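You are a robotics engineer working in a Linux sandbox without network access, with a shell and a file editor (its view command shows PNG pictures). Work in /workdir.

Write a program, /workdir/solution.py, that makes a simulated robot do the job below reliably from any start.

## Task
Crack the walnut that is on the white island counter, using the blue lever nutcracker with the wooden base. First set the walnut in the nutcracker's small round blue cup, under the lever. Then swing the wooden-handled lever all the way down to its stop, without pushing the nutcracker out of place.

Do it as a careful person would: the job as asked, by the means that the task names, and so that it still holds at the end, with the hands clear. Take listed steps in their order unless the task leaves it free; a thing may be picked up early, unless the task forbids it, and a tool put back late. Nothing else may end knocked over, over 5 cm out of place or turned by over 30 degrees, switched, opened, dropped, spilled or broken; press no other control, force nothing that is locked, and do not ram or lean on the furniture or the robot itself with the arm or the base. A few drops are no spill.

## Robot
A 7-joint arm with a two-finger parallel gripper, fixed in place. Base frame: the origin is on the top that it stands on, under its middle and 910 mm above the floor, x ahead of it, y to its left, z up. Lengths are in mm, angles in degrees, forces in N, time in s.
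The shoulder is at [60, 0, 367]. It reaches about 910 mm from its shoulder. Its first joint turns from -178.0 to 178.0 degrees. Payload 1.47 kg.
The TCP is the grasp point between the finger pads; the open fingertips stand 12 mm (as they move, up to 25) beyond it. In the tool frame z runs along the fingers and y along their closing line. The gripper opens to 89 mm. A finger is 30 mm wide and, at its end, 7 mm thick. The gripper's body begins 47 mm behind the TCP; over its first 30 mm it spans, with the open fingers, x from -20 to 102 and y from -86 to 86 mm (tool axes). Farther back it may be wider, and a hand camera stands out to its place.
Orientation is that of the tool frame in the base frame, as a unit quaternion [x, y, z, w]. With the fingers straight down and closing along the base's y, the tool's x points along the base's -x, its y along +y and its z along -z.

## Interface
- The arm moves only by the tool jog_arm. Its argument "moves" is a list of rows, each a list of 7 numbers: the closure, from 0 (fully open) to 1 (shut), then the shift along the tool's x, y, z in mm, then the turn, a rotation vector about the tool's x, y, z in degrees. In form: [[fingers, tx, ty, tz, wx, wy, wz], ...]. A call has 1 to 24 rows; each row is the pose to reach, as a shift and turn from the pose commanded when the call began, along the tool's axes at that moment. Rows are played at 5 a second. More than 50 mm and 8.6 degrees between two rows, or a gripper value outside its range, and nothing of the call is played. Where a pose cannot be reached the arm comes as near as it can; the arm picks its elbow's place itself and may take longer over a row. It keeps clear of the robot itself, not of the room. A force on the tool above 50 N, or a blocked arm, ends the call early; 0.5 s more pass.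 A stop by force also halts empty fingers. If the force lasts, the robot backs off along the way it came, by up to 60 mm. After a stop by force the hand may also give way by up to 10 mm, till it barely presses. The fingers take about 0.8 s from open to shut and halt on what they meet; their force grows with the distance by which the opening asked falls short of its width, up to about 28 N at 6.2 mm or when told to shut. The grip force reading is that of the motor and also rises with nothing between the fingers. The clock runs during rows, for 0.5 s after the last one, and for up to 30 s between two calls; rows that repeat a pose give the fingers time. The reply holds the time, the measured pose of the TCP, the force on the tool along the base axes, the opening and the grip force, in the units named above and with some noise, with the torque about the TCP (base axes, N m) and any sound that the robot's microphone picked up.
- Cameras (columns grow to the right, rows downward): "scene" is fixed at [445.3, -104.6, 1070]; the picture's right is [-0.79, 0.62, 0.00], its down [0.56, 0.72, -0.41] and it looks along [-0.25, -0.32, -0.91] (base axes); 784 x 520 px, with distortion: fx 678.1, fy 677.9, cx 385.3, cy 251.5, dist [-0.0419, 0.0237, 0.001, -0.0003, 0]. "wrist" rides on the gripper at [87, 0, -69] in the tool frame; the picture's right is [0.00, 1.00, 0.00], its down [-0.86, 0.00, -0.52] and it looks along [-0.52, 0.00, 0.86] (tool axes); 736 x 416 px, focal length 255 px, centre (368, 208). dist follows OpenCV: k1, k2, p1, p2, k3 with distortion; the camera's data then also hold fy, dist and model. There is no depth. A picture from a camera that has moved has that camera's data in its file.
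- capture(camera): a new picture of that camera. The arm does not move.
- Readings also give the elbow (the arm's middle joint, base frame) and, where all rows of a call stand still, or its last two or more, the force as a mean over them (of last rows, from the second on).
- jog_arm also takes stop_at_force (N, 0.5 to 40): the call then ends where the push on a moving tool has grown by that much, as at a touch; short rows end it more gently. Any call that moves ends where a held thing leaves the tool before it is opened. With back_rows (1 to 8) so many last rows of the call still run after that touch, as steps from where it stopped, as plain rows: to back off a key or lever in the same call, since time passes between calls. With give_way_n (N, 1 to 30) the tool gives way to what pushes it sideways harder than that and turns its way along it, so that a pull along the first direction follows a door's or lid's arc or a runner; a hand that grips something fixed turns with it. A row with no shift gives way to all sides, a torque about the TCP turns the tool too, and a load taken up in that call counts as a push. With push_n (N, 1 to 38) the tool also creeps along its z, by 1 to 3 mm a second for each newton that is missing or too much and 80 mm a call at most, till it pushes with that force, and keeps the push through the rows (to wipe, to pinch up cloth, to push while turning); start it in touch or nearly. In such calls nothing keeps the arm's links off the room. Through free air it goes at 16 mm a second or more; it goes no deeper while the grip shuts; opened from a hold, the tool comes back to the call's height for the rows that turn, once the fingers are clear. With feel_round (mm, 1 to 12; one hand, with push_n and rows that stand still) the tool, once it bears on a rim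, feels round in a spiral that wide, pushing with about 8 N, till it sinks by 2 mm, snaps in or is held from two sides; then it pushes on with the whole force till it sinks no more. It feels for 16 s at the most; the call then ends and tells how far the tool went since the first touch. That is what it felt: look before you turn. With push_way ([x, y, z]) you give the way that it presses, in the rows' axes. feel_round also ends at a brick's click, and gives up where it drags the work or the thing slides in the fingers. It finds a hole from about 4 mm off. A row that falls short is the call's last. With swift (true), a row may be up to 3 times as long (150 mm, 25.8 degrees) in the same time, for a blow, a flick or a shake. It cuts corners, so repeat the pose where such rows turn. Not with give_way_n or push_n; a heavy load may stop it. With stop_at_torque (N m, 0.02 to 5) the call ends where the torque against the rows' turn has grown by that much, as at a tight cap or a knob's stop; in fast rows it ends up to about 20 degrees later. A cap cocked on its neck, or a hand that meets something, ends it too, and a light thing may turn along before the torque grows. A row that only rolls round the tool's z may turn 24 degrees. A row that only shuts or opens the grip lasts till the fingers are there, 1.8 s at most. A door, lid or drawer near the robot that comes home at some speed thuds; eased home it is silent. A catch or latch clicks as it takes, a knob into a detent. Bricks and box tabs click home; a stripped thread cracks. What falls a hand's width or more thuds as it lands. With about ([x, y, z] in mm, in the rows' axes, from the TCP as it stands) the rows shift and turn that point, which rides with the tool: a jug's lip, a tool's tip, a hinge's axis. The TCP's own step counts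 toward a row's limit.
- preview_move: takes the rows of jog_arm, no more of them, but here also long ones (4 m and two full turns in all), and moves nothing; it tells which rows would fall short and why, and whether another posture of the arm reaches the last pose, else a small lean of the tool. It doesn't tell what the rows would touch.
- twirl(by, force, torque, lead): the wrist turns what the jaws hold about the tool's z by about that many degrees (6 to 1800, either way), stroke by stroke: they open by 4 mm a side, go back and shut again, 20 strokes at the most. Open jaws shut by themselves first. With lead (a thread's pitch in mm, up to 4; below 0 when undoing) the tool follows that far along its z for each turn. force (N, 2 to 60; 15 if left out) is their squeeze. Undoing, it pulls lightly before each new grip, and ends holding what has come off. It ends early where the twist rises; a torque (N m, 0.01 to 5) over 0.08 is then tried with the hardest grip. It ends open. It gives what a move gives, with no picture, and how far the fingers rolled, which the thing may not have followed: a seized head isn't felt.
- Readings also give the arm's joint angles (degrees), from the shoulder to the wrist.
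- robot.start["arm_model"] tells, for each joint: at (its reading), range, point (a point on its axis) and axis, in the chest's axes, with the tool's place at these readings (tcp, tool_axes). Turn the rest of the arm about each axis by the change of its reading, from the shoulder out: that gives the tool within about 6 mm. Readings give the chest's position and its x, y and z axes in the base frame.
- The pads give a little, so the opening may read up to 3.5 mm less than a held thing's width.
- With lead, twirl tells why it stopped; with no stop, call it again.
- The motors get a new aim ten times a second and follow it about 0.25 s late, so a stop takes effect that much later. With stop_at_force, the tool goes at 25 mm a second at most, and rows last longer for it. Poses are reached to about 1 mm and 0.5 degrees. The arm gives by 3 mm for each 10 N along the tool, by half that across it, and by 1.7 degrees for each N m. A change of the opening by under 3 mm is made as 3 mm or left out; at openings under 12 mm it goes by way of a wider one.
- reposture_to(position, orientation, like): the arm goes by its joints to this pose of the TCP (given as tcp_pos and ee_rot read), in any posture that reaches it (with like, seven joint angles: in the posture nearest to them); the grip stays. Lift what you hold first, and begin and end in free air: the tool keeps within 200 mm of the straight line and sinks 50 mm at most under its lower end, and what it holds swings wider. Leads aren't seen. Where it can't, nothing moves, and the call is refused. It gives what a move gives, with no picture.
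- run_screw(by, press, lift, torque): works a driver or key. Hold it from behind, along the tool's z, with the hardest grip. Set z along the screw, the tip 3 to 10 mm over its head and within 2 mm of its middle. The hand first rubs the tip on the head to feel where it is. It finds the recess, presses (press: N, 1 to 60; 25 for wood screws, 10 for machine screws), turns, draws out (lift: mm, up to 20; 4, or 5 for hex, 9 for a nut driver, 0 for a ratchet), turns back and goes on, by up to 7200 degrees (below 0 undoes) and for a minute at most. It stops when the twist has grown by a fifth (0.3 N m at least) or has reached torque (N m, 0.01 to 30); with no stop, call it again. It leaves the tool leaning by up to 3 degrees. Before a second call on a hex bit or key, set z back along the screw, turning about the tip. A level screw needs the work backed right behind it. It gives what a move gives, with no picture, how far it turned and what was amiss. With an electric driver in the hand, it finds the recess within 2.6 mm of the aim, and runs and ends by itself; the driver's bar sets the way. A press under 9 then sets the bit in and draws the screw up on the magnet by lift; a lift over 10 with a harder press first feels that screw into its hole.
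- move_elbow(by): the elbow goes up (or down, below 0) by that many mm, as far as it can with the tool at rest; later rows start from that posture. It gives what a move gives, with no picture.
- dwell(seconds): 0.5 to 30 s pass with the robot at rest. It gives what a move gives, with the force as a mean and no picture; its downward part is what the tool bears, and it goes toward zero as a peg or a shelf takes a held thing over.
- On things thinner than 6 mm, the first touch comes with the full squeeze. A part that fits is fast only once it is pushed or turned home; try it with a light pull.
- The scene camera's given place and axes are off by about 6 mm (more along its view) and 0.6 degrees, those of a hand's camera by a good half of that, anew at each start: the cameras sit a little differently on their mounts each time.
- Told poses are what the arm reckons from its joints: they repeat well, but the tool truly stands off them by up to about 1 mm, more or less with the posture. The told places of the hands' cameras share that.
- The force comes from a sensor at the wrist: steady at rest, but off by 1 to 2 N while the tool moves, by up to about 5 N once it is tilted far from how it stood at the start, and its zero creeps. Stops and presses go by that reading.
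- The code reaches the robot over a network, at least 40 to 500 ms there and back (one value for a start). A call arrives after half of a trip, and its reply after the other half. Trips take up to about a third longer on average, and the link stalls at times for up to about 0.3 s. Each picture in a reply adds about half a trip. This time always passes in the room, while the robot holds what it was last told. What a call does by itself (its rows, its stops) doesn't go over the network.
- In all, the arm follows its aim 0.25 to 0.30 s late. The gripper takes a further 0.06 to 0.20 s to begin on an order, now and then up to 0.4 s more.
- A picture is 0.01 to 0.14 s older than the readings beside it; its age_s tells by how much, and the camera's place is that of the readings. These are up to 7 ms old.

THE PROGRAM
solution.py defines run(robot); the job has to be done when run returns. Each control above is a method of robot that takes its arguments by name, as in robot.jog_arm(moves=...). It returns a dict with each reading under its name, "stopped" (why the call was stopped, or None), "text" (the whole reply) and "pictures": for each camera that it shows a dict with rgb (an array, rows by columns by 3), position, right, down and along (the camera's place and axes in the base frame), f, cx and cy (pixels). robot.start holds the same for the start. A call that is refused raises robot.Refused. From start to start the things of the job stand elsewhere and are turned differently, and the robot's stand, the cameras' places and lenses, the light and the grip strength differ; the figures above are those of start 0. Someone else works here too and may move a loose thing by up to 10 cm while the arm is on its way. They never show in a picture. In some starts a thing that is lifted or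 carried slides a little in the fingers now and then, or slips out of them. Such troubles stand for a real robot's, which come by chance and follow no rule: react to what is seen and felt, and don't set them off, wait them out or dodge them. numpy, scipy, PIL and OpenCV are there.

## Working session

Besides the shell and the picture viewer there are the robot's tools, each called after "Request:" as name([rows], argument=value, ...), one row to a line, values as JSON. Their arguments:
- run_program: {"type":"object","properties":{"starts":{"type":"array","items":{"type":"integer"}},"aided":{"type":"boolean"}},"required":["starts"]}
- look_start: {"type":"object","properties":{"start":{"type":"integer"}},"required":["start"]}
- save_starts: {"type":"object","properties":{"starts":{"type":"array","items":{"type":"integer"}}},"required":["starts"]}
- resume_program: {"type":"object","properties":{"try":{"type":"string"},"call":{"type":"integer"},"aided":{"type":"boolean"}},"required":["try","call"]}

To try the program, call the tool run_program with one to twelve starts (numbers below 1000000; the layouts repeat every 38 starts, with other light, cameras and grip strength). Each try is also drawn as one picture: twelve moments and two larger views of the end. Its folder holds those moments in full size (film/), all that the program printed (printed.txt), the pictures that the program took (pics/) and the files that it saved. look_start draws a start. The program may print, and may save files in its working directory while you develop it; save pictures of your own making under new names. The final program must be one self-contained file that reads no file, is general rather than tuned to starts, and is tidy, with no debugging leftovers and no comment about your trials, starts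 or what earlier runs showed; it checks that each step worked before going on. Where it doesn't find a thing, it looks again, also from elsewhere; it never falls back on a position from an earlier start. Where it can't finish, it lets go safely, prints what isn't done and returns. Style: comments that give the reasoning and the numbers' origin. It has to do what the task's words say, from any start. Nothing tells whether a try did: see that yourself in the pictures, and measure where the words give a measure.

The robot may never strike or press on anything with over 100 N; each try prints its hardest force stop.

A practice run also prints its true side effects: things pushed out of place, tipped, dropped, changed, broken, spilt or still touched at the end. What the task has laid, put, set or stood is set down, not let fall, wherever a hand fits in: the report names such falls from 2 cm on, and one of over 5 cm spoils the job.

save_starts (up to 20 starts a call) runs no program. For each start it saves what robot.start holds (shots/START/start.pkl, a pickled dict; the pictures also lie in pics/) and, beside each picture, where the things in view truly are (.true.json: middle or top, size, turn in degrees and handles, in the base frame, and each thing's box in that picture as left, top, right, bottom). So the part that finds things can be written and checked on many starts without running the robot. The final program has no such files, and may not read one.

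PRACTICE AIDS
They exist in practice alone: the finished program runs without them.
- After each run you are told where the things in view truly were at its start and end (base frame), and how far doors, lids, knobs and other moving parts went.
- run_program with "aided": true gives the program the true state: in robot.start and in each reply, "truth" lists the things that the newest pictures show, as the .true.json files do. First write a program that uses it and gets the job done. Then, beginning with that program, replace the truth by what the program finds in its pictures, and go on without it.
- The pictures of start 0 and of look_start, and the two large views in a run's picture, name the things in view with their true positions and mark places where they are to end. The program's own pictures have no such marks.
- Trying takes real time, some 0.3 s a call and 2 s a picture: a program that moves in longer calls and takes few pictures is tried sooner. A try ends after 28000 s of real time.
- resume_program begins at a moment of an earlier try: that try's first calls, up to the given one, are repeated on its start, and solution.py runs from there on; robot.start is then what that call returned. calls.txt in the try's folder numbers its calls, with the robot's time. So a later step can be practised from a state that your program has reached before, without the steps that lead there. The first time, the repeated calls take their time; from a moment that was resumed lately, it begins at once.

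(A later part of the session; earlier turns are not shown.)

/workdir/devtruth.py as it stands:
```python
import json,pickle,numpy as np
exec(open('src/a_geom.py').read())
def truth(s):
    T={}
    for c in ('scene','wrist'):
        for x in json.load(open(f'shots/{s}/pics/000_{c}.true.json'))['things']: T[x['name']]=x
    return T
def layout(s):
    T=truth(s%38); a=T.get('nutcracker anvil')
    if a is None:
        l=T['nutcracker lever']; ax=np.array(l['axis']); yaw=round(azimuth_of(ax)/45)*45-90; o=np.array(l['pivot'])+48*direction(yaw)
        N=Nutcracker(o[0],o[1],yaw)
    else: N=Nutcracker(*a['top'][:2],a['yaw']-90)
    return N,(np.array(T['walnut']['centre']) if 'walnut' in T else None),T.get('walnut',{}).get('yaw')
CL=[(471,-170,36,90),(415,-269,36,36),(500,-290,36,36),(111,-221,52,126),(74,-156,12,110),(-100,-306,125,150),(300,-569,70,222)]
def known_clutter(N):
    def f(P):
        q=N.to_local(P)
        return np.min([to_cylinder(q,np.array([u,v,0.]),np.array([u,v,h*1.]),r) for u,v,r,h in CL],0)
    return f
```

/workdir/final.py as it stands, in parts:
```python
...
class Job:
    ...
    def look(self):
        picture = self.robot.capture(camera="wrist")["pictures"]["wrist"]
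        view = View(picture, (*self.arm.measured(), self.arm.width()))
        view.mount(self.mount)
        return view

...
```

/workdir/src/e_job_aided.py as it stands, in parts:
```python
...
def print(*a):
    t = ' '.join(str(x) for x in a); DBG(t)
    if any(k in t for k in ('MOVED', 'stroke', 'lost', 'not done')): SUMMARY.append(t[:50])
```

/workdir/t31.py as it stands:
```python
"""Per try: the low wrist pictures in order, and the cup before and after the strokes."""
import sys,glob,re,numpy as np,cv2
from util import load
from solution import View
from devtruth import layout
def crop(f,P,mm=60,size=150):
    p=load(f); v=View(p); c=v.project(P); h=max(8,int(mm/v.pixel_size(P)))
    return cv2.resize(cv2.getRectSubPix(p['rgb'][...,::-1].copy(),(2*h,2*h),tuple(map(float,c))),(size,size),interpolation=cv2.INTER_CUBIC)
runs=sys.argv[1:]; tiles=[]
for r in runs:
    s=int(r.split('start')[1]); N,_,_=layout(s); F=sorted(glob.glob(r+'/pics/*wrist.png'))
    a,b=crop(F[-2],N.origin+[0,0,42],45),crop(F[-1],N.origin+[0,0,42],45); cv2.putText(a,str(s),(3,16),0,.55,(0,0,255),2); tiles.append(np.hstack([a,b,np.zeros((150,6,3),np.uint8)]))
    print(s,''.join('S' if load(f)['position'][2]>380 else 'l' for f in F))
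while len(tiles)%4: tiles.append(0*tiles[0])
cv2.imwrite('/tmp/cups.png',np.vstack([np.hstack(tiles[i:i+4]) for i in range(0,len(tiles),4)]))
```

```bash
cd /workdir && export OMP_NUM_THREADS=1 && python3 t31.py runs/058_* && python3 t50.py runs/058_start514 runs/058_start523 runs/058_start513; cat t50.py; ls runs/058_start514
```

```text
512 SSSSSSSSSSSlllllll
513 SSSSSSSSSSSlllllllllS
514 SSSSSSSSSSSlllSSSSSSSSSlllllSS
515 SSSSSSSSSSSlllllSS
516 SSSSSSSSSSSlllllll
517 SSSSSSSSSSSllllllllSS
518 SSSSSSSSSSSlllllll
519 SSSSSSSSSSSlllllSS
520 SSSSSSSSSSSllllllllll
521 SSSSSSSSSSSllllllllSl
522 SSSSSSSSSSSlllllll
523 SSSSSSSSSSSlllSSSSSSSSSlllllSS
runs/058_start514
23r 24j 25j 26p 27j 28j 29C 30j 31C 32j 33C 34p 35j 36j 37j 38r 39j 40r 41r 42C 43r 44C 45r 46C 47r 48C 49r 50C 51r 52C 53r 54C 55r 56C 57r 58C 59r 60j 61j 62p 63j 64j 65C 66j 67C 68j 69j 70j 71p 72j 73C 74j 75j 76C 77j 78j 79j 80j 81j 82j 83C 84j 85p 86j 87j 88j 89C 90j 91j 92j 93j 94j 95j 96j 97j 98j 99j 100j 101j 102j 103j 104j 105j 106j 107j 108C 109p 110j 111j 112j 113r
runs/058_start523
23r 24j 25j 26p 27j 28j 29C 30j 31C 32j 33C 34p 35j 36j 37r 38j 39r 40r 41C 42r 43C 44r 45C 46r 47C 48r 49C 50r 51C 52r 53C 54r 55C 56r 57C 58r 59j 60j 61p 62j 63j 64C 65j 66C 67j 68j 69j 70p 71j 72C 73j 74j 75C 76j 77j 78j 79j 80j 81j 82C 83j 84p 85j 86j 87C 88j 89j 90j 91j 92j 93j 94j 95j 96j 97j 98j 99j 100j 101j 102j 103j 104j 105j 106C 107p 108j 109j 110j 111r
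runs/058_start513
23r 24j 25j 26p 27j 28j 29C 30j 31C 32j 33C 34j 35p 36j 37C 38j 39C 40j 41j 42j 43p 44j 45C 46j 47j 48C 49j 50j 51j 52j 53j 54j 55C 56j 57p 58j 59j 60C 61j 62j 63j 64j 65j 66j 67j 68j 69j 70j 71j 72j 73j 74j 75j 76j 77j 78j 79C 80p 81j 82j 83j 84r
import sys,glob,re,numpy as np
from util import load
for r in sys.argv[1:]:
    calls=[l.split() for l in open(r+'/calls.txt') if l[0].isdigit()]
    P={int(f.split('/')[-1][:3]):load(f)['position'] for f in sorted(glob.glob(r+'/pics/*wrist.png'))}
    print(r); print(' '.join(f"{c[0]}{ {'jog_arm':'j','preview_move':'p','capture':'C','reposture_to':'r'}.get(c[3],'?')}" for c in calls[22:]))
calls.txt
film
film.png
pics
printed.txt
solution.py
```

View /tmp/cups.png

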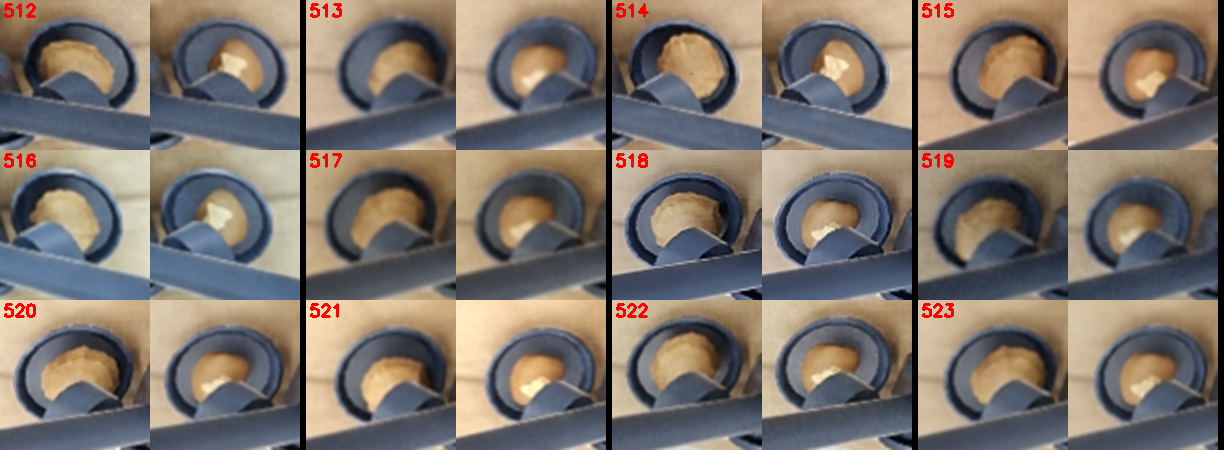

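```bash
cd /workdir && python3 - <<'EOF'
import cv2,glob,numpy as np
rows=[]
for r in ('runs/058_start514','runs/058_start523'):
    fs=sorted(glob.glob(r+'/pics/*wrist.png'))
    print([f.split('/')[-1][:3] for f in fs])
    pick=[fs[i] for i in (11,12,13,23)]
    ims=[]
    for f in pick:
        im=cv2.resize(cv2.imread(f),None,fx=0.62,fy=0.62,interpolation=cv2.INTER_AREA)
        cv2.putText(im,r[-3:]+' '+f.split('/')[-1][:3],(5,18),0,0.6,(0,0,255),2); ims.append(im)
    rows.append(np.hstack(ims))
cv2.imwrite('/tmp/look.png',np.vstack(rows))
EOF
```

```text
['000', '005', '007', '010', '012', '015', '017', '020', '022', '024', '027', '037', '040', '042', '054', '056', '058', '061', '063', '066', '068', '070', '073', '082', '084', '092', '095', '103', '111', '134']
['000', '005', '008', '010', '012', '015', '017', '020', '022', '024', '027', '036', '039', '041', '051', '053', '056', '058', '060', '063', '065', '067', '070', '079', '081', '089', '092', '100', '107', '130']
```

View /tmp/look.png

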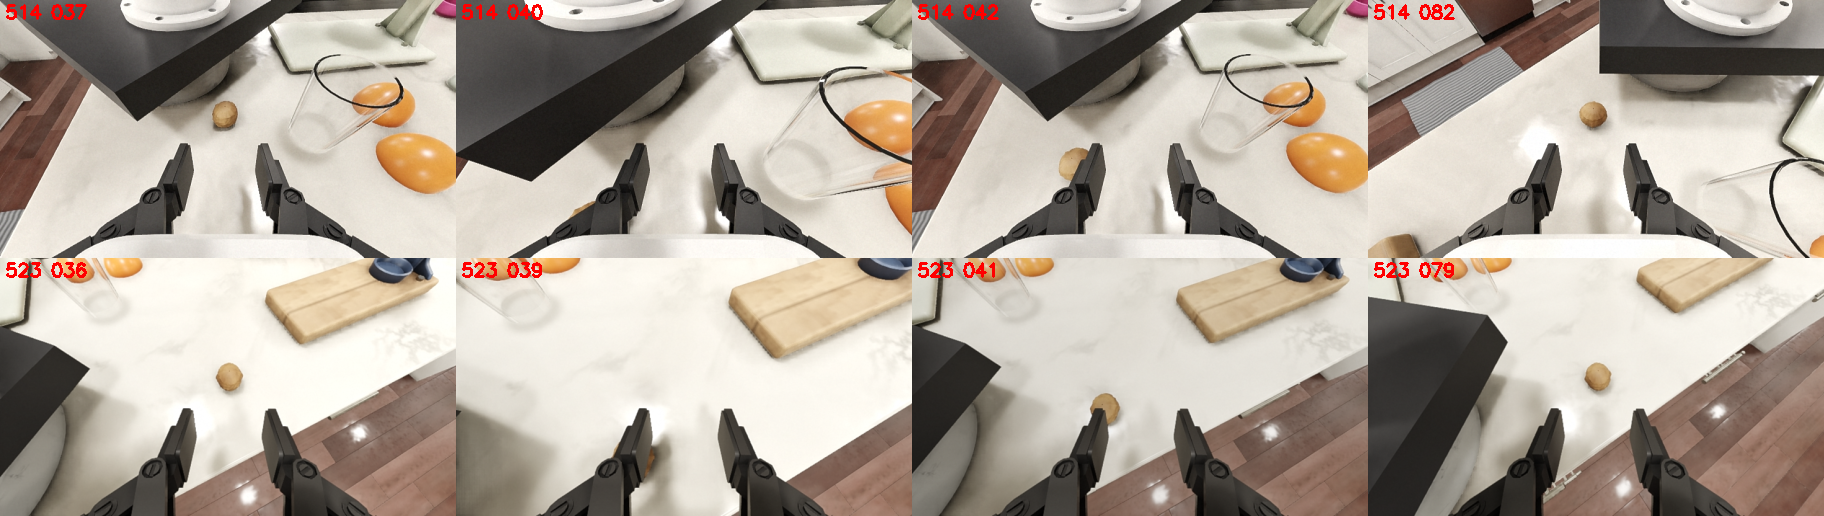

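Request:
run_program(starts=[524,525,526,527,528,529,530,531,532,533,534,535])

```text
start 524: the program ran to its end; ended at 165 s after 76 calls; force stops 0; side effects: none; picture: runs/059_start524/film.png
truly, at the start (base frame, mm): walnut middle [304.0, -117.0, 15.0], turned -104.0 degrees; nutcracker anvil top [481.0, -438.0, 32.0], turned -135.0 degrees; nutcracker lever middle [442.0, -399.0, 204.0], turned to -0.0 degrees (shut 0.0, open 55.0)
truly, at the end (base frame, mm): nutcracker anvil top [481.0, -438.0, 32.0], turned -135.0 degrees; nutcracker lever middle [442.0, -399.0, 204.0], turned to -0.0 degrees (shut 0.0, open 55.0); nutcracker middle [433.0, -391.0, 51.0], turned -135.0 degrees; batter jug middle [554.0, -224.0, 63.0], turned -105.0 degrees
truly, parts that move: nutcracker lever turns from 0 (shut) to 55 (open) degrees: -0 at the start, -0 to 55 on the way, -0 at the end; citrus press lever turns from 0 (shut) to 55 (open) degrees: -0 at the start, -0 to -0 on the way, -0 at the end; cookie mold drawer slides from 0 (shut) to 316 (open) mm: 0 at the start, 0 to 0 on the way, 0 at the end; napkin drawer slides from 0 (shut) to 316 (open) mm: 0 at the start, 0 to 0 on the way, 0 at the end; waffle iron switch turns from 0 (shut) to 44 (open) degrees: -0 at the start, -0 to -0 on the way, -0 at the end; waffle iron lid turns from 0 (shut) to 102 (open) degrees: -0 at the start, -0 to -0 on the way, -0 at the end
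The walnut is cracked: the lever has been down to its stop.

start 525: the program ran to its end; ended at 156 s after 76 calls; force stops 0; side effects: none; picture: runs/059_start525/film.png
truly, at the start (base frame, mm): walnut middle [286.0, -148.0, 15.0], turned -122.0 degrees; nutcracker anvil top [445.0, -403.0, 32.0], turned -135.0 degrees; nutcracker lever middle [406.0, -364.0, 204.0], turned to -0.0 degrees (shut 0.0, open 55.0)
truly, at the end (base frame, mm): nutcracker anvil top [446.0, -403.0, 32.0], turned -135.0 degrees; nutcracker lever middle [406.0, -364.0, 204.0], turned to -0.0 degrees (shut 0.0, open 55.0); nutcracker middle [398.0, -355.0, 51.0], turned -135.0 degrees; batter jug middle [518.0, -188.0, 63.0], turned -105.0 degrees
truly, parts that move: nutcracker lever turns from 0 (shut) to 55 (open) degrees: -0 at the start, -0 to 55 on the way, -0 at the end; waffle iron lid turns from 0 (shut) to 102 (open) degrees: -0 at the start, -0 to -0 on the way, -0 at the end; citrus press lever turns from 0 (shut) to 55 (open) degrees: -0 at the start, -0 to -0 on the way, -0 at the end; napkin drawer slides from 0 (shut) to 316 (open) mm: 0 at the start, 0 to 0 on the way, 0 at the end; cookie mold drawer slides from 0 (shut) to 316 (open) mm: 0 at the start, 0 to 0 on the way, 0 at the end; waffle iron switch turns from 0 (shut) to 44 (open) degrees: -0 at the start, -0 to -0 on the way, -0 at the end
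The walnut is cracked: the lever has been down to its stop.

start 526: the program ran to its end; ended at 176 s after 79 calls; force stops 0; side effects: none; picture: runs/059_start526/film.png
truly, at the start (base frame, mm): walnut middle [93.0, -170.0, 15.0], turned -145.0 degrees; nutcracker anvil top [481.0, -438.0, 32.0], turned -135.0 degrees; nutcracker lever middle [442.0, -399.0, 204.0], turned to -0.0 degrees (shut 0.0, open 55.0)
truly, at the end (base frame, mm): nutcracker anvil top [481.0, -438.0, 32.0], turned -135.0 degrees; nutcracker lever middle [442.0, -399.0, 204.0], turned to -0.0 degrees (shut 0.0, open 55.0); nutcracker middle [433.0, -391.0, 51.0], turned -135.0 degrees; batter jug middle [554.0, -224.0, 63.0], turned -105.0 degrees
truly, parts that move: nutcracker lever turns from 0 (shut) to 55 (open) degrees: -0 at the start, -0 to 55 on the way, -0 at the end; citrus press lever turns from 0 (shut) to 55 (open) degrees: -0 at the start, -0 to -0 on the way, -0 at the end; cookie mold drawer slides from 0 (shut) to 316 (open) mm: 0 at the start, 0 to 0 on the way, 0 at the end; napkin drawer slides from 0 (shut) to 316 (open) mm: 0 at the start, 0 to 0 on the way, 0 at the end; ramekin drawer slides from 0 (shut) to 316 (open) mm: 0 at the start, 0 to 0 on the way, 0 at the end; waffle iron switch turns from 0 (shut) to 44 (open) degrees: -0 at the start, -0 to -0 on the way, -0 at the end; waffle iron lid turns from 0 (shut) to 102 (open) degrees: -0 at the start, -0 to -0 on the way, -0 at the end
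The walnut is cracked: the lever has been down to its stop.

start 527: the program ran to its end; ended at 168 s after 79 calls; force stops 0; side effects: none; picture: runs/059_start527/film.png
truly, at the start (base frame, mm): walnut middle [165.0, -24.0, 15.0], turned 171.0 degrees; nutcracker anvil top [446.0, -403.0, 32.0], turned -135.0 degrees; nutcracker lever middle [406.0, -364.0, 204.0], turned to -0.0 degrees (shut 0.0, open 55.0); canister lid middle [636.0, 212.0, 202.0], turned -45.0 degrees; orange half middle [343.0, 81.0, 18.0], turned -45.0 degrees
truly, at the end (base frame, mm): nutcracker anvil top [446.0, -403.0, 32.0], turned -135.0 degrees; nutcracker lever middle [406.0, -364.0, 204.0], turned to -0.0 degrees (shut 0.0, open 55.0); nutcracker middle [398.0, -355.0, 51.0], turned -135.0 degrees; batter jug middle [518.0, -188.0, 63.0], turned -105.0 degrees
truly, parts that move: nutcracker lever turns from 0 (shut) to 55 (open) degrees: -0 at the start, -0 to 55 on the way, -0 at the end; citrus press lever turns from 0 (shut) to 55 (open) degrees: -0 at the start, -0 to -0 on the way, -0 at the end; waffle iron lid turns from 0 (shut) to 102 (open) degrees: -0 at the start, -0 to -0 on the way, -0 at the end; napkin drawer slides from 0 (shut) to 316 (open) mm: 0 at the start, 0 to 0 on the way, 0 at the end; cookie mold drawer slides from 0 (shut) to 316 (open) mm: 0 at the start, 0 to 0 on the way, 0 at the end; waffle iron switch turns from 0 (shut) to 44 (open) degrees: -0 at the start, -0 to -0 on the way, -0 at the end
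The walnut is cracked: the lever has been down to its stop.

start 528: the program ran to its end; ended at 150 s after 76 calls; force stops 0; side effects: none; picture: runs/059_start528/film.png
truly, at the start (base frame, mm): walnut middle [61.0, -191.0, 15.0], turned 111.0 degrees; nutcracker anvil top [445.0, -403.0, 32.0], turned -135.0 degrees; nutcracker lever middle [406.0, -364.0, 204.0], turned to -0.0 degrees (shut 0.0, open 55.0); canister lid middle [636.0, 212.0, 202.0], turned -45.0 degrees; batter jug middle [518.0, -188.0, 63.0], turned -105.0 degrees
truly, at the end (base frame, mm): nutcracker anvil top [445.0, -403.0, 32.0], turned -135.0 degrees; nutcracker lever middle [406.0, -364.0, 204.0], turned to -0.0 degrees (shut 0.0, open 55.0); nutcracker middle [398.0, -355.0, 51.0], turned -135.0 degrees; batter jug middle [518.0, -188.0, 63.0], turned -105.0 degrees
truly, parts that move: nutcracker lever turns from 0 (shut) to 55 (open) degrees: -0 at the start, -0 to 55 on the way, -0 at the end; citrus press lever turns from 0 (shut) to 55 (open) degrees: -0 at the start, -0 to -0 on the way, -0 at the end; waffle iron lid turns from 0 (shut) to 102 (open) degrees: -0 at the start, -0 to -0 on the way, -0 at the end; cookie mold drawer slides from 0 (shut) to 316 (open) mm: 0 at the start, 0 to 0 on the way, 0 at the end; napkin drawer slides from 0 (shut) to 316 (open) mm: 0 at the start, 0 to 0 on the way, 0 at the end; ramekin drawer slides from 0 (shut) to 316 (open) mm: 0 at the start, 0 to 0 on the way, 0 at the end; waffle iron switch turns from 0 (shut) to 44 (open) degrees: -0 at the start, -0 to -0 on the way, -0 at the end
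The walnut is cracked: the lever has been down to its stop.

start 529: the program ran to its end; ended at 169 s after 76 calls; force stops 0; side effects: none; picture: runs/059_start529/film.png
truly, at the start (base frame, mm): walnut middle [180.0, -193.0, 15.0], turned -1.0 degrees; nutcracker anvil top [481.0, -438.0, 32.0], turned -135.0 degrees; nutcracker lever middle [442.0, -399.0, 204.0], turned to -0.0 degrees (shut 0.0, open 55.0)
truly, at the end (base frame, mm): nutcracker anvil top [481.0, -438.0, 32.0], turned -135.0 degrees; nutcracker lever middle [442.0, -399.0, 204.0], turned to -0.0 degrees (shut 0.0, open 55.0); nutcracker middle [433.0, -391.0, 51.0], turned -135.0 degrees; batter jug middle [554.0, -224.0, 63.0], turned -105.0 degrees
truly, parts that move: nutcracker lever turns from 0 (shut) to 55 (open) degrees: -0 at the start, -0 to 55 on the way, -0 at the end; citrus press lever turns from 0 (shut) to 55 (open) degrees: -0 at the start, -0 to -0 on the way, -0 at the end; cookie mold drawer slides from 0 (shut) to 316 (open) mm: 0 at the start, 0 to 0 on the way, 0 at the end; napkin drawer slides from 0 (shut) to 316 (open) mm: 0 at the start, 0 to 0 on the way, 0 at the end; waffle iron switch turns from 0 (shut) to 44 (open) degrees: -0 at the start, -0 to -0 on the way, -0 at the end; waffle iron lid turns from 0 (shut) to 102 (open) degrees: -0 at the start, -0 to -0 on the way, -0 at the end
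The walnut is cracked: the lever has been down to its stop.

start 530: the program ran to its end; ended at 294 s after 115 calls; force stops 0; side effects: none; picture: runs/059_start530/film.png
truly, at the start (base frame, mm): walnut middle [229.0, -378.0, 15.0], turned 153.0 degrees; nutcracker anvil top [445.0, -403.0, 32.0], turned -135.0 degrees; nutcracker lever middle [406.0, -364.0, 204.0], turned to -0.0 degrees (shut 0.0, open 55.0); batter jug middle [518.0, -188.0, 63.0], turned -105.0 degrees; nutcracker middle [398.0, -355.0, 51.0], turned -135.0 degrees
truly, at the end (base frame, mm): nutcracker anvil top [446.0, -403.0, 32.0], turned -135.0 degrees; nutcracker lever middle [406.0, -364.0, 204.0], turned to -0.0 degrees (shut 0.0, open 55.0); nutcracker middle [398.0, -355.0, 51.0], turned -135.0 degrees; batter jug middle [518.0, -188.0, 63.0], turned -105.0 degrees
truly, parts that move: nutcracker lever turns from 0 (shut) to 55 (open) degrees: -0 at the start, -0 to 55 on the way, -0 at the end; waffle iron lid turns from 0 (shut) to 102 (open) degrees: -0 at the start, -0 to -0 on the way, -0 at the end; citrus press lever turns from 0 (shut) to 55 (open) degrees: -0 at the start, -0 to -0 on the way, -0 at the end; napkin drawer slides from 0 (shut) to 316 (open) mm: 0 at the start, 0 to 0 on the way, 0 at the end; waffle iron switch turns from 0 (shut) to 44 (open) degrees: -0 at the start, -0 to -0 on the way, -0 at the end
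The walnut is cracked: the lever has been down to its stop.

start 531: the program ran to its end; ended at 159 s after 76 calls; force stops 0; side effects: none; picture: runs/059_start531/film.png
truly, at the start (base frame, mm): walnut middle [180.0, -323.0, 15.0], turned 133.0 degrees; nutcracker anvil top [446.0, -403.0, 32.0], turned -135.0 degrees; nutcracker lever middle [406.0, -364.0, 204.0], turned to -0.0 degrees (shut 0.0, open 55.0); small tumbler middle [233.0, 50.0, 45.0], turned -45.0 degrees
truly, at the end (base frame, mm): nutcracker anvil top [446.0, -403.0, 32.0], turned -135.0 degrees; nutcracker lever middle [406.0, -364.0, 204.0], turned to -0.0 degrees (shut 0.0, open 55.0); nutcracker middle [398.0, -355.0, 51.0], turned -135.0 degrees; batter jug middle [518.0, -188.0, 63.0], turned -105.0 degrees
truly, parts that move: nutcracker lever turns from 0 (shut) to 55 (open) degrees: -0 at the start, -0 to 55 on the way, -0 at the end; waffle iron lid turns from 0 (shut) to 102 (open) degrees: -0 at the start, -0 to -0 on the way, -0 at the end; citrus press lever turns from 0 (shut) to 55 (open) degrees: -0 at the start, -0 to -0 on the way, -0 at the end; napkin drawer slides from 0 (shut) to 316 (open) mm: 0 at the start, 0 to 0 on the way, 0 at the end; cookie mold drawer slides from 0 (shut) to 316 (open) mm: 0 at the start, 0 to 0 on the way, 0 at the end; waffle iron switch turns from 0 (shut) to 44 (open) degrees: -0 at the start, -0 to -0 on the way, -0 at the end
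The walnut is cracked: the lever has been down to its stop.

start 532: the program ran to its end; ended at 148 s after 76 calls; force stops 0; side effects: none; picture: runs/059_start532/film.png
truly, at the start (base frame, mm): walnut middle [141.0, -199.0, 15.0], turned -3.0 degrees; nutcracker anvil top [445.0, -403.0, 32.0], turned -135.0 degrees; nutcracker lever middle [406.0, -364.0, 204.0], turned to -0.0 degrees (shut 0.0, open 55.0); canister lid middle [636.0, 212.0, 202.0], turned -45.0 degrees; batter jug middle [518.0, -188.0, 63.0], turned -105.0 degrees; orange half middle [343.0, 81.0, 18.0], turned -45.0 degrees; small tumbler middle [233.0, 49.0, 45.0], turned -45.0 degrees
truly, at the end (base frame, mm): nutcracker anvil top [445.0, -403.0, 32.0], turned -135.0 degrees; nutcracker lever middle [406.0, -364.0, 204.0], turned to -0.0 degrees (shut 0.0, open 55.0); nutcracker middle [398.0, -355.0, 51.0], turned -135.0 degrees; batter jug middle [518.0, -188.0, 63.0], turned -105.0 degrees
truly, parts that move: nutcracker lever turns from 0 (shut) to 55 (open) degrees: -0 at the start, -0 to 55 on the way, -0 at the end; citrus press lever turns from 0 (shut) to 55 (open) degrees: -0 at the start, -0 to -0 on the way, -0 at the end; waffle iron lid turns from 0 (shut) to 102 (open) degrees: -0 at the start, -0 to -0 on the way, -0 at the end; cookie mold drawer slides from 0 (shut) to 316 (open) mm: 0 at the start, 0 to 0 on the way, 0 at the end; napkin drawer slides from 0 (shut) to 316 (open) mm: 0 at the start, 0 to 0 on the way, 0 at the end; waffle iron switch turns from 0 (shut) to 44 (open) degrees: -0 at the start, -0 to -0 on the way, -0 at the end
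The walnut is cracked: the lever has been down to its stop.

start 533: the program ran to its end; ended at 153 s after 76 calls; force stops 0; side effects: none; picture: runs/059_start533/film.png
truly, at the start (base frame, mm): walnut middle [212.0, -308.0, 15.0], turned 178.0 degrees; nutcracker anvil top [445.0, -403.0, 32.0], turned -135.0 degrees; nutcracker lever middle [406.0, -364.0, 204.0], turned to -0.0 degrees (shut 0.0, open 55.0)
truly, at the end (base frame, mm): nutcracker anvil top [446.0, -403.0, 32.0], turned -135.0 degrees; nutcracker lever middle [406.0, -364.0, 204.0], turned to -0.0 degrees (shut 0.0, open 55.0); nutcracker middle [398.0, -355.0, 51.0], turned -135.0 degrees; batter jug middle [518.0, -188.0, 63.0], turned -105.0 degrees
truly, parts that move: nutcracker lever turns from 0 (shut) to 55 (open) degrees: -0 at the start, -0 to 55 on the way, -0 at the end; waffle iron lid turns from 0 (shut) to 102 (open) degrees: -0 at the start, -0 to -0 on the way, -0 at the end; citrus press lever turns from 0 (shut) to 55 (open) degrees: -0 at the start, -0 to -0 on the way, -0 at the end; napkin drawer slides from 0 (shut) to 316 (open) mm: 0 at the start, 0 to 0 on the way, 0 at the end; cookie mold drawer slides from 0 (shut) to 316 (open) mm: 0 at the start, 0 to 0 on the way, 0 at the end; waffle iron switch turns from 0 (shut) to 44 (open) degrees: -0 at the start, -0 to -0 on the way, -0 at the end
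The walnut is cracked: the lever has been down to its stop.

start 534: the program ran to its end; ended at 159 s after 76 calls; force stops 0; side effects: none; picture: runs/059_start534/film.png
truly, at the start (base frame, mm): walnut middle [120.0, -211.0, 15.0], turned -93.0 degrees; nutcracker anvil top [446.0, -403.0, 32.0], turned -135.0 degrees; nutcracker lever middle [406.0, -364.0, 204.0], turned to -0.0 degrees (shut 0.0, open 55.0)
truly, at the end (base frame, mm): nutcracker anvil top [446.0, -403.0, 32.0], turned -135.0 degrees; nutcracker lever middle [406.0, -364.0, 204.0], turned to -0.0 degrees (shut 0.0, open 55.0); nutcracker middle [398.0, -355.0, 51.0], turned -135.0 degrees; batter jug middle [518.0, -188.0, 63.0], turned -105.0 degrees
truly, parts that move: nutcracker lever turns from 0 (shut) to 55 (open) degrees: -0 at the start, -0 to 55 on the way, -0 at the end; waffle iron lid turns from 0 (shut) to 102 (open) degrees: -0 at the start, -0 to -0 on the way, -0 at the end; citrus press lever turns from 0 (shut) to 55 (open) degrees: -0 at the start, -0 to -0 on the way, -0 at the end; cookie mold drawer slides from 0 (shut) to 316 (open) mm: 0 at the start, 0 to 0 on the way, 0 at the end; napkin drawer slides from 0 (shut) to 316 (open) mm: 0 at the start, 0 to 0 on the way, 0 at the end; waffle iron switch turns from 0 (shut) to 44 (open) degrees: -0 at the start, -0 to -0 on the way, -0 at the end
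The walnut is cracked: the lever has been down to its stop.

start 535: the program ran to its end; ended at 155 s after 76 calls; force stops 0; side effects: none; picture: runs/059_start535/film.png
truly, at the start (base frame, mm): walnut middle [93.0, -196.0, 15.0], turned -85.0 degrees; nutcracker anvil top [445.0, -403.0, 32.0], turned -135.0 degrees; nutcracker lever middle [406.0, -364.0, 204.0], turned to -0.0 degrees (shut 0.0, open 55.0); batter jug middle [518.0, -188.0, 63.0], turned -105.0 degrees
truly, at the end (base frame, mm): nutcracker anvil top [445.0, -403.0, 32.0], turned -135.0 degrees; nutcracker lever middle [406.0, -364.0, 204.0], turned to -0.0 degrees (shut 0.0, open 55.0); nutcracker middle [398.0, -355.0, 51.0], turned -135.0 degrees; batter jug middle [518.0, -188.0, 63.0], turned -105.0 degrees
truly, parts that move: nutcracker lever turns from 0 (shut) to 55 (open) degrees: -0 at the start, -0 to 55 on the way, -0 at the end; waffle iron lid turns from 0 (shut) to 102 (open) degrees: -0 at the start, -0 to -0 on the way, -0 at the end; citrus press lever turns from 0 (shut) to 55 (open) degrees: -0 at the start, -0 to -0 on the way, -0 at the end; cookie mold drawer slides from 0 (shut) to 316 (open) mm: 0 at the start, 0 to 0 on the way, 0 at the end; napkin drawer slides from 0 (shut) to 316 (open) mm: 0 at the start, 0 to 0 on the way, 0 at the end; ramekin drawer slides from 0 (shut) to 316 (open) mm: 0 at the start, 0 to 0 on the way, 0 at the end; waffle iron switch turns from 0 (shut) to 44 (open) degrees: -0 at the start, -0 to -0 on the way, -0 at the end
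The walnut is cracked: the lever has been down to its stop.
```

```bash
cd /workdir && export OMP_NUM_THREADS=1 && python3 t31.py runs/059_* && python3 t50.py runs/059_start530 runs/059_start526 runs/059_start527 && python3 - <<'EOF'
import cv2,glob,numpy as np
r='runs/059_start530'
fs=sorted(glob.glob(r+'/pics/*wrist.png'))
print([f.split('/')[-1][:3] for f in fs])
pick=[fs[i] for i in (11,12,13,14,-7,-6,-5,-4)]
ims=[]
for f in pick:
    im=cv2.resize(cv2.imread(f),None,fx=0.6,fy=0.6,interpolation=cv2.INTER_AREA)
    cv2.putText(im,f.split('/')[-1][:3],(5,18),0,0.6,(0,0,255),2); ims.append(im)
cv2.imwrite('/tmp/look.png',np.vstack([np.hstack(ims[:4]),np.hstack(ims[4:])]))
EOF
```

```text
524 SSSSSSSSSSSlllllSS
525 SSSSSSSSSSSlllllll
526 SSSSSSSSSSSlllllSS
527 SSSSSSSSSSSlllllll
528 SSSSSSSSSSSlllllll
529 SSSSSSSSSSSlllllSS
530 SSSSSSSSSSSlllSSSSSSSSSlllllll
531 SSSSSSSSSSSlllllll
532 SSSSSSSSSSSlllllll
533 SSSSSSSSSSSlllllll
534 SSSSSSSSSSSlllllll
535 SSSSSSSSSSSlllllll
runs/059_start530
23r 24j 25j 26p 27j 28C 29j 30C 31j 32C 33j 34p 35j 36j 37r 38j 39j 40j 41j 42j 43r 44r 45C 46r 47C 48r 49C 50r 51C 52r 53C 54r 55C 56r 57C 58r 59C 60r 61C 62r 63j 64j 65p 66j 67j 68C 69j 70C 71j 72j 73j 74p 75j 76C 77j 78j 79C 80j 81j 82j 83j 84j 85j 86C 87j 88p 89j 90j 91C 92j 93j 94j 95j 96j 97j 98j 99j 100j 101j 102j 103j 104j 105j 106j 107j 108j 109j 110C 111p 112j 113j 114j 115r
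runs/059_start526
23r 24j 25j 26p 27j 28j 29C 30j 31C 32j 33j 34j 35p 36j 37j 38C 39j 40j 41C 42j 43j 44j 45j 46j 47j 48C 49j 50p 51j 52j 53j 54C 55j 56j 57j 58j 59j 60j 61j 62j 63j 64j 65j 66j 67j 68j 69j 70j 71j 72j 73j 74C 75p 76j 77j 78j 79r
runs/059_start527
23r 24j 25j 26p 27p 28p 29j 30j 31C 32j 33C 34j 35j 36j 37p 38j 39j 40C 41j 42j 43C 44j 45j 46j 47j 48j 49j 50C 51j 52p 53j 54j 55C 56j 57j 58j 59j 60j 61j 62j 63j 64j 65j 66j 67j 68j 69j 70j 71j 72j 73j 74C 75p 76j 77j 78j 79r
['000', '005', '007', '010', '012', '014', '017', '020', '022', '024', '027', '036', '038', '041', '059', '061', '063', '066', '068', '070', '073', '075', '077', '087', '089', '096', '099', '107', '113', '135']
```

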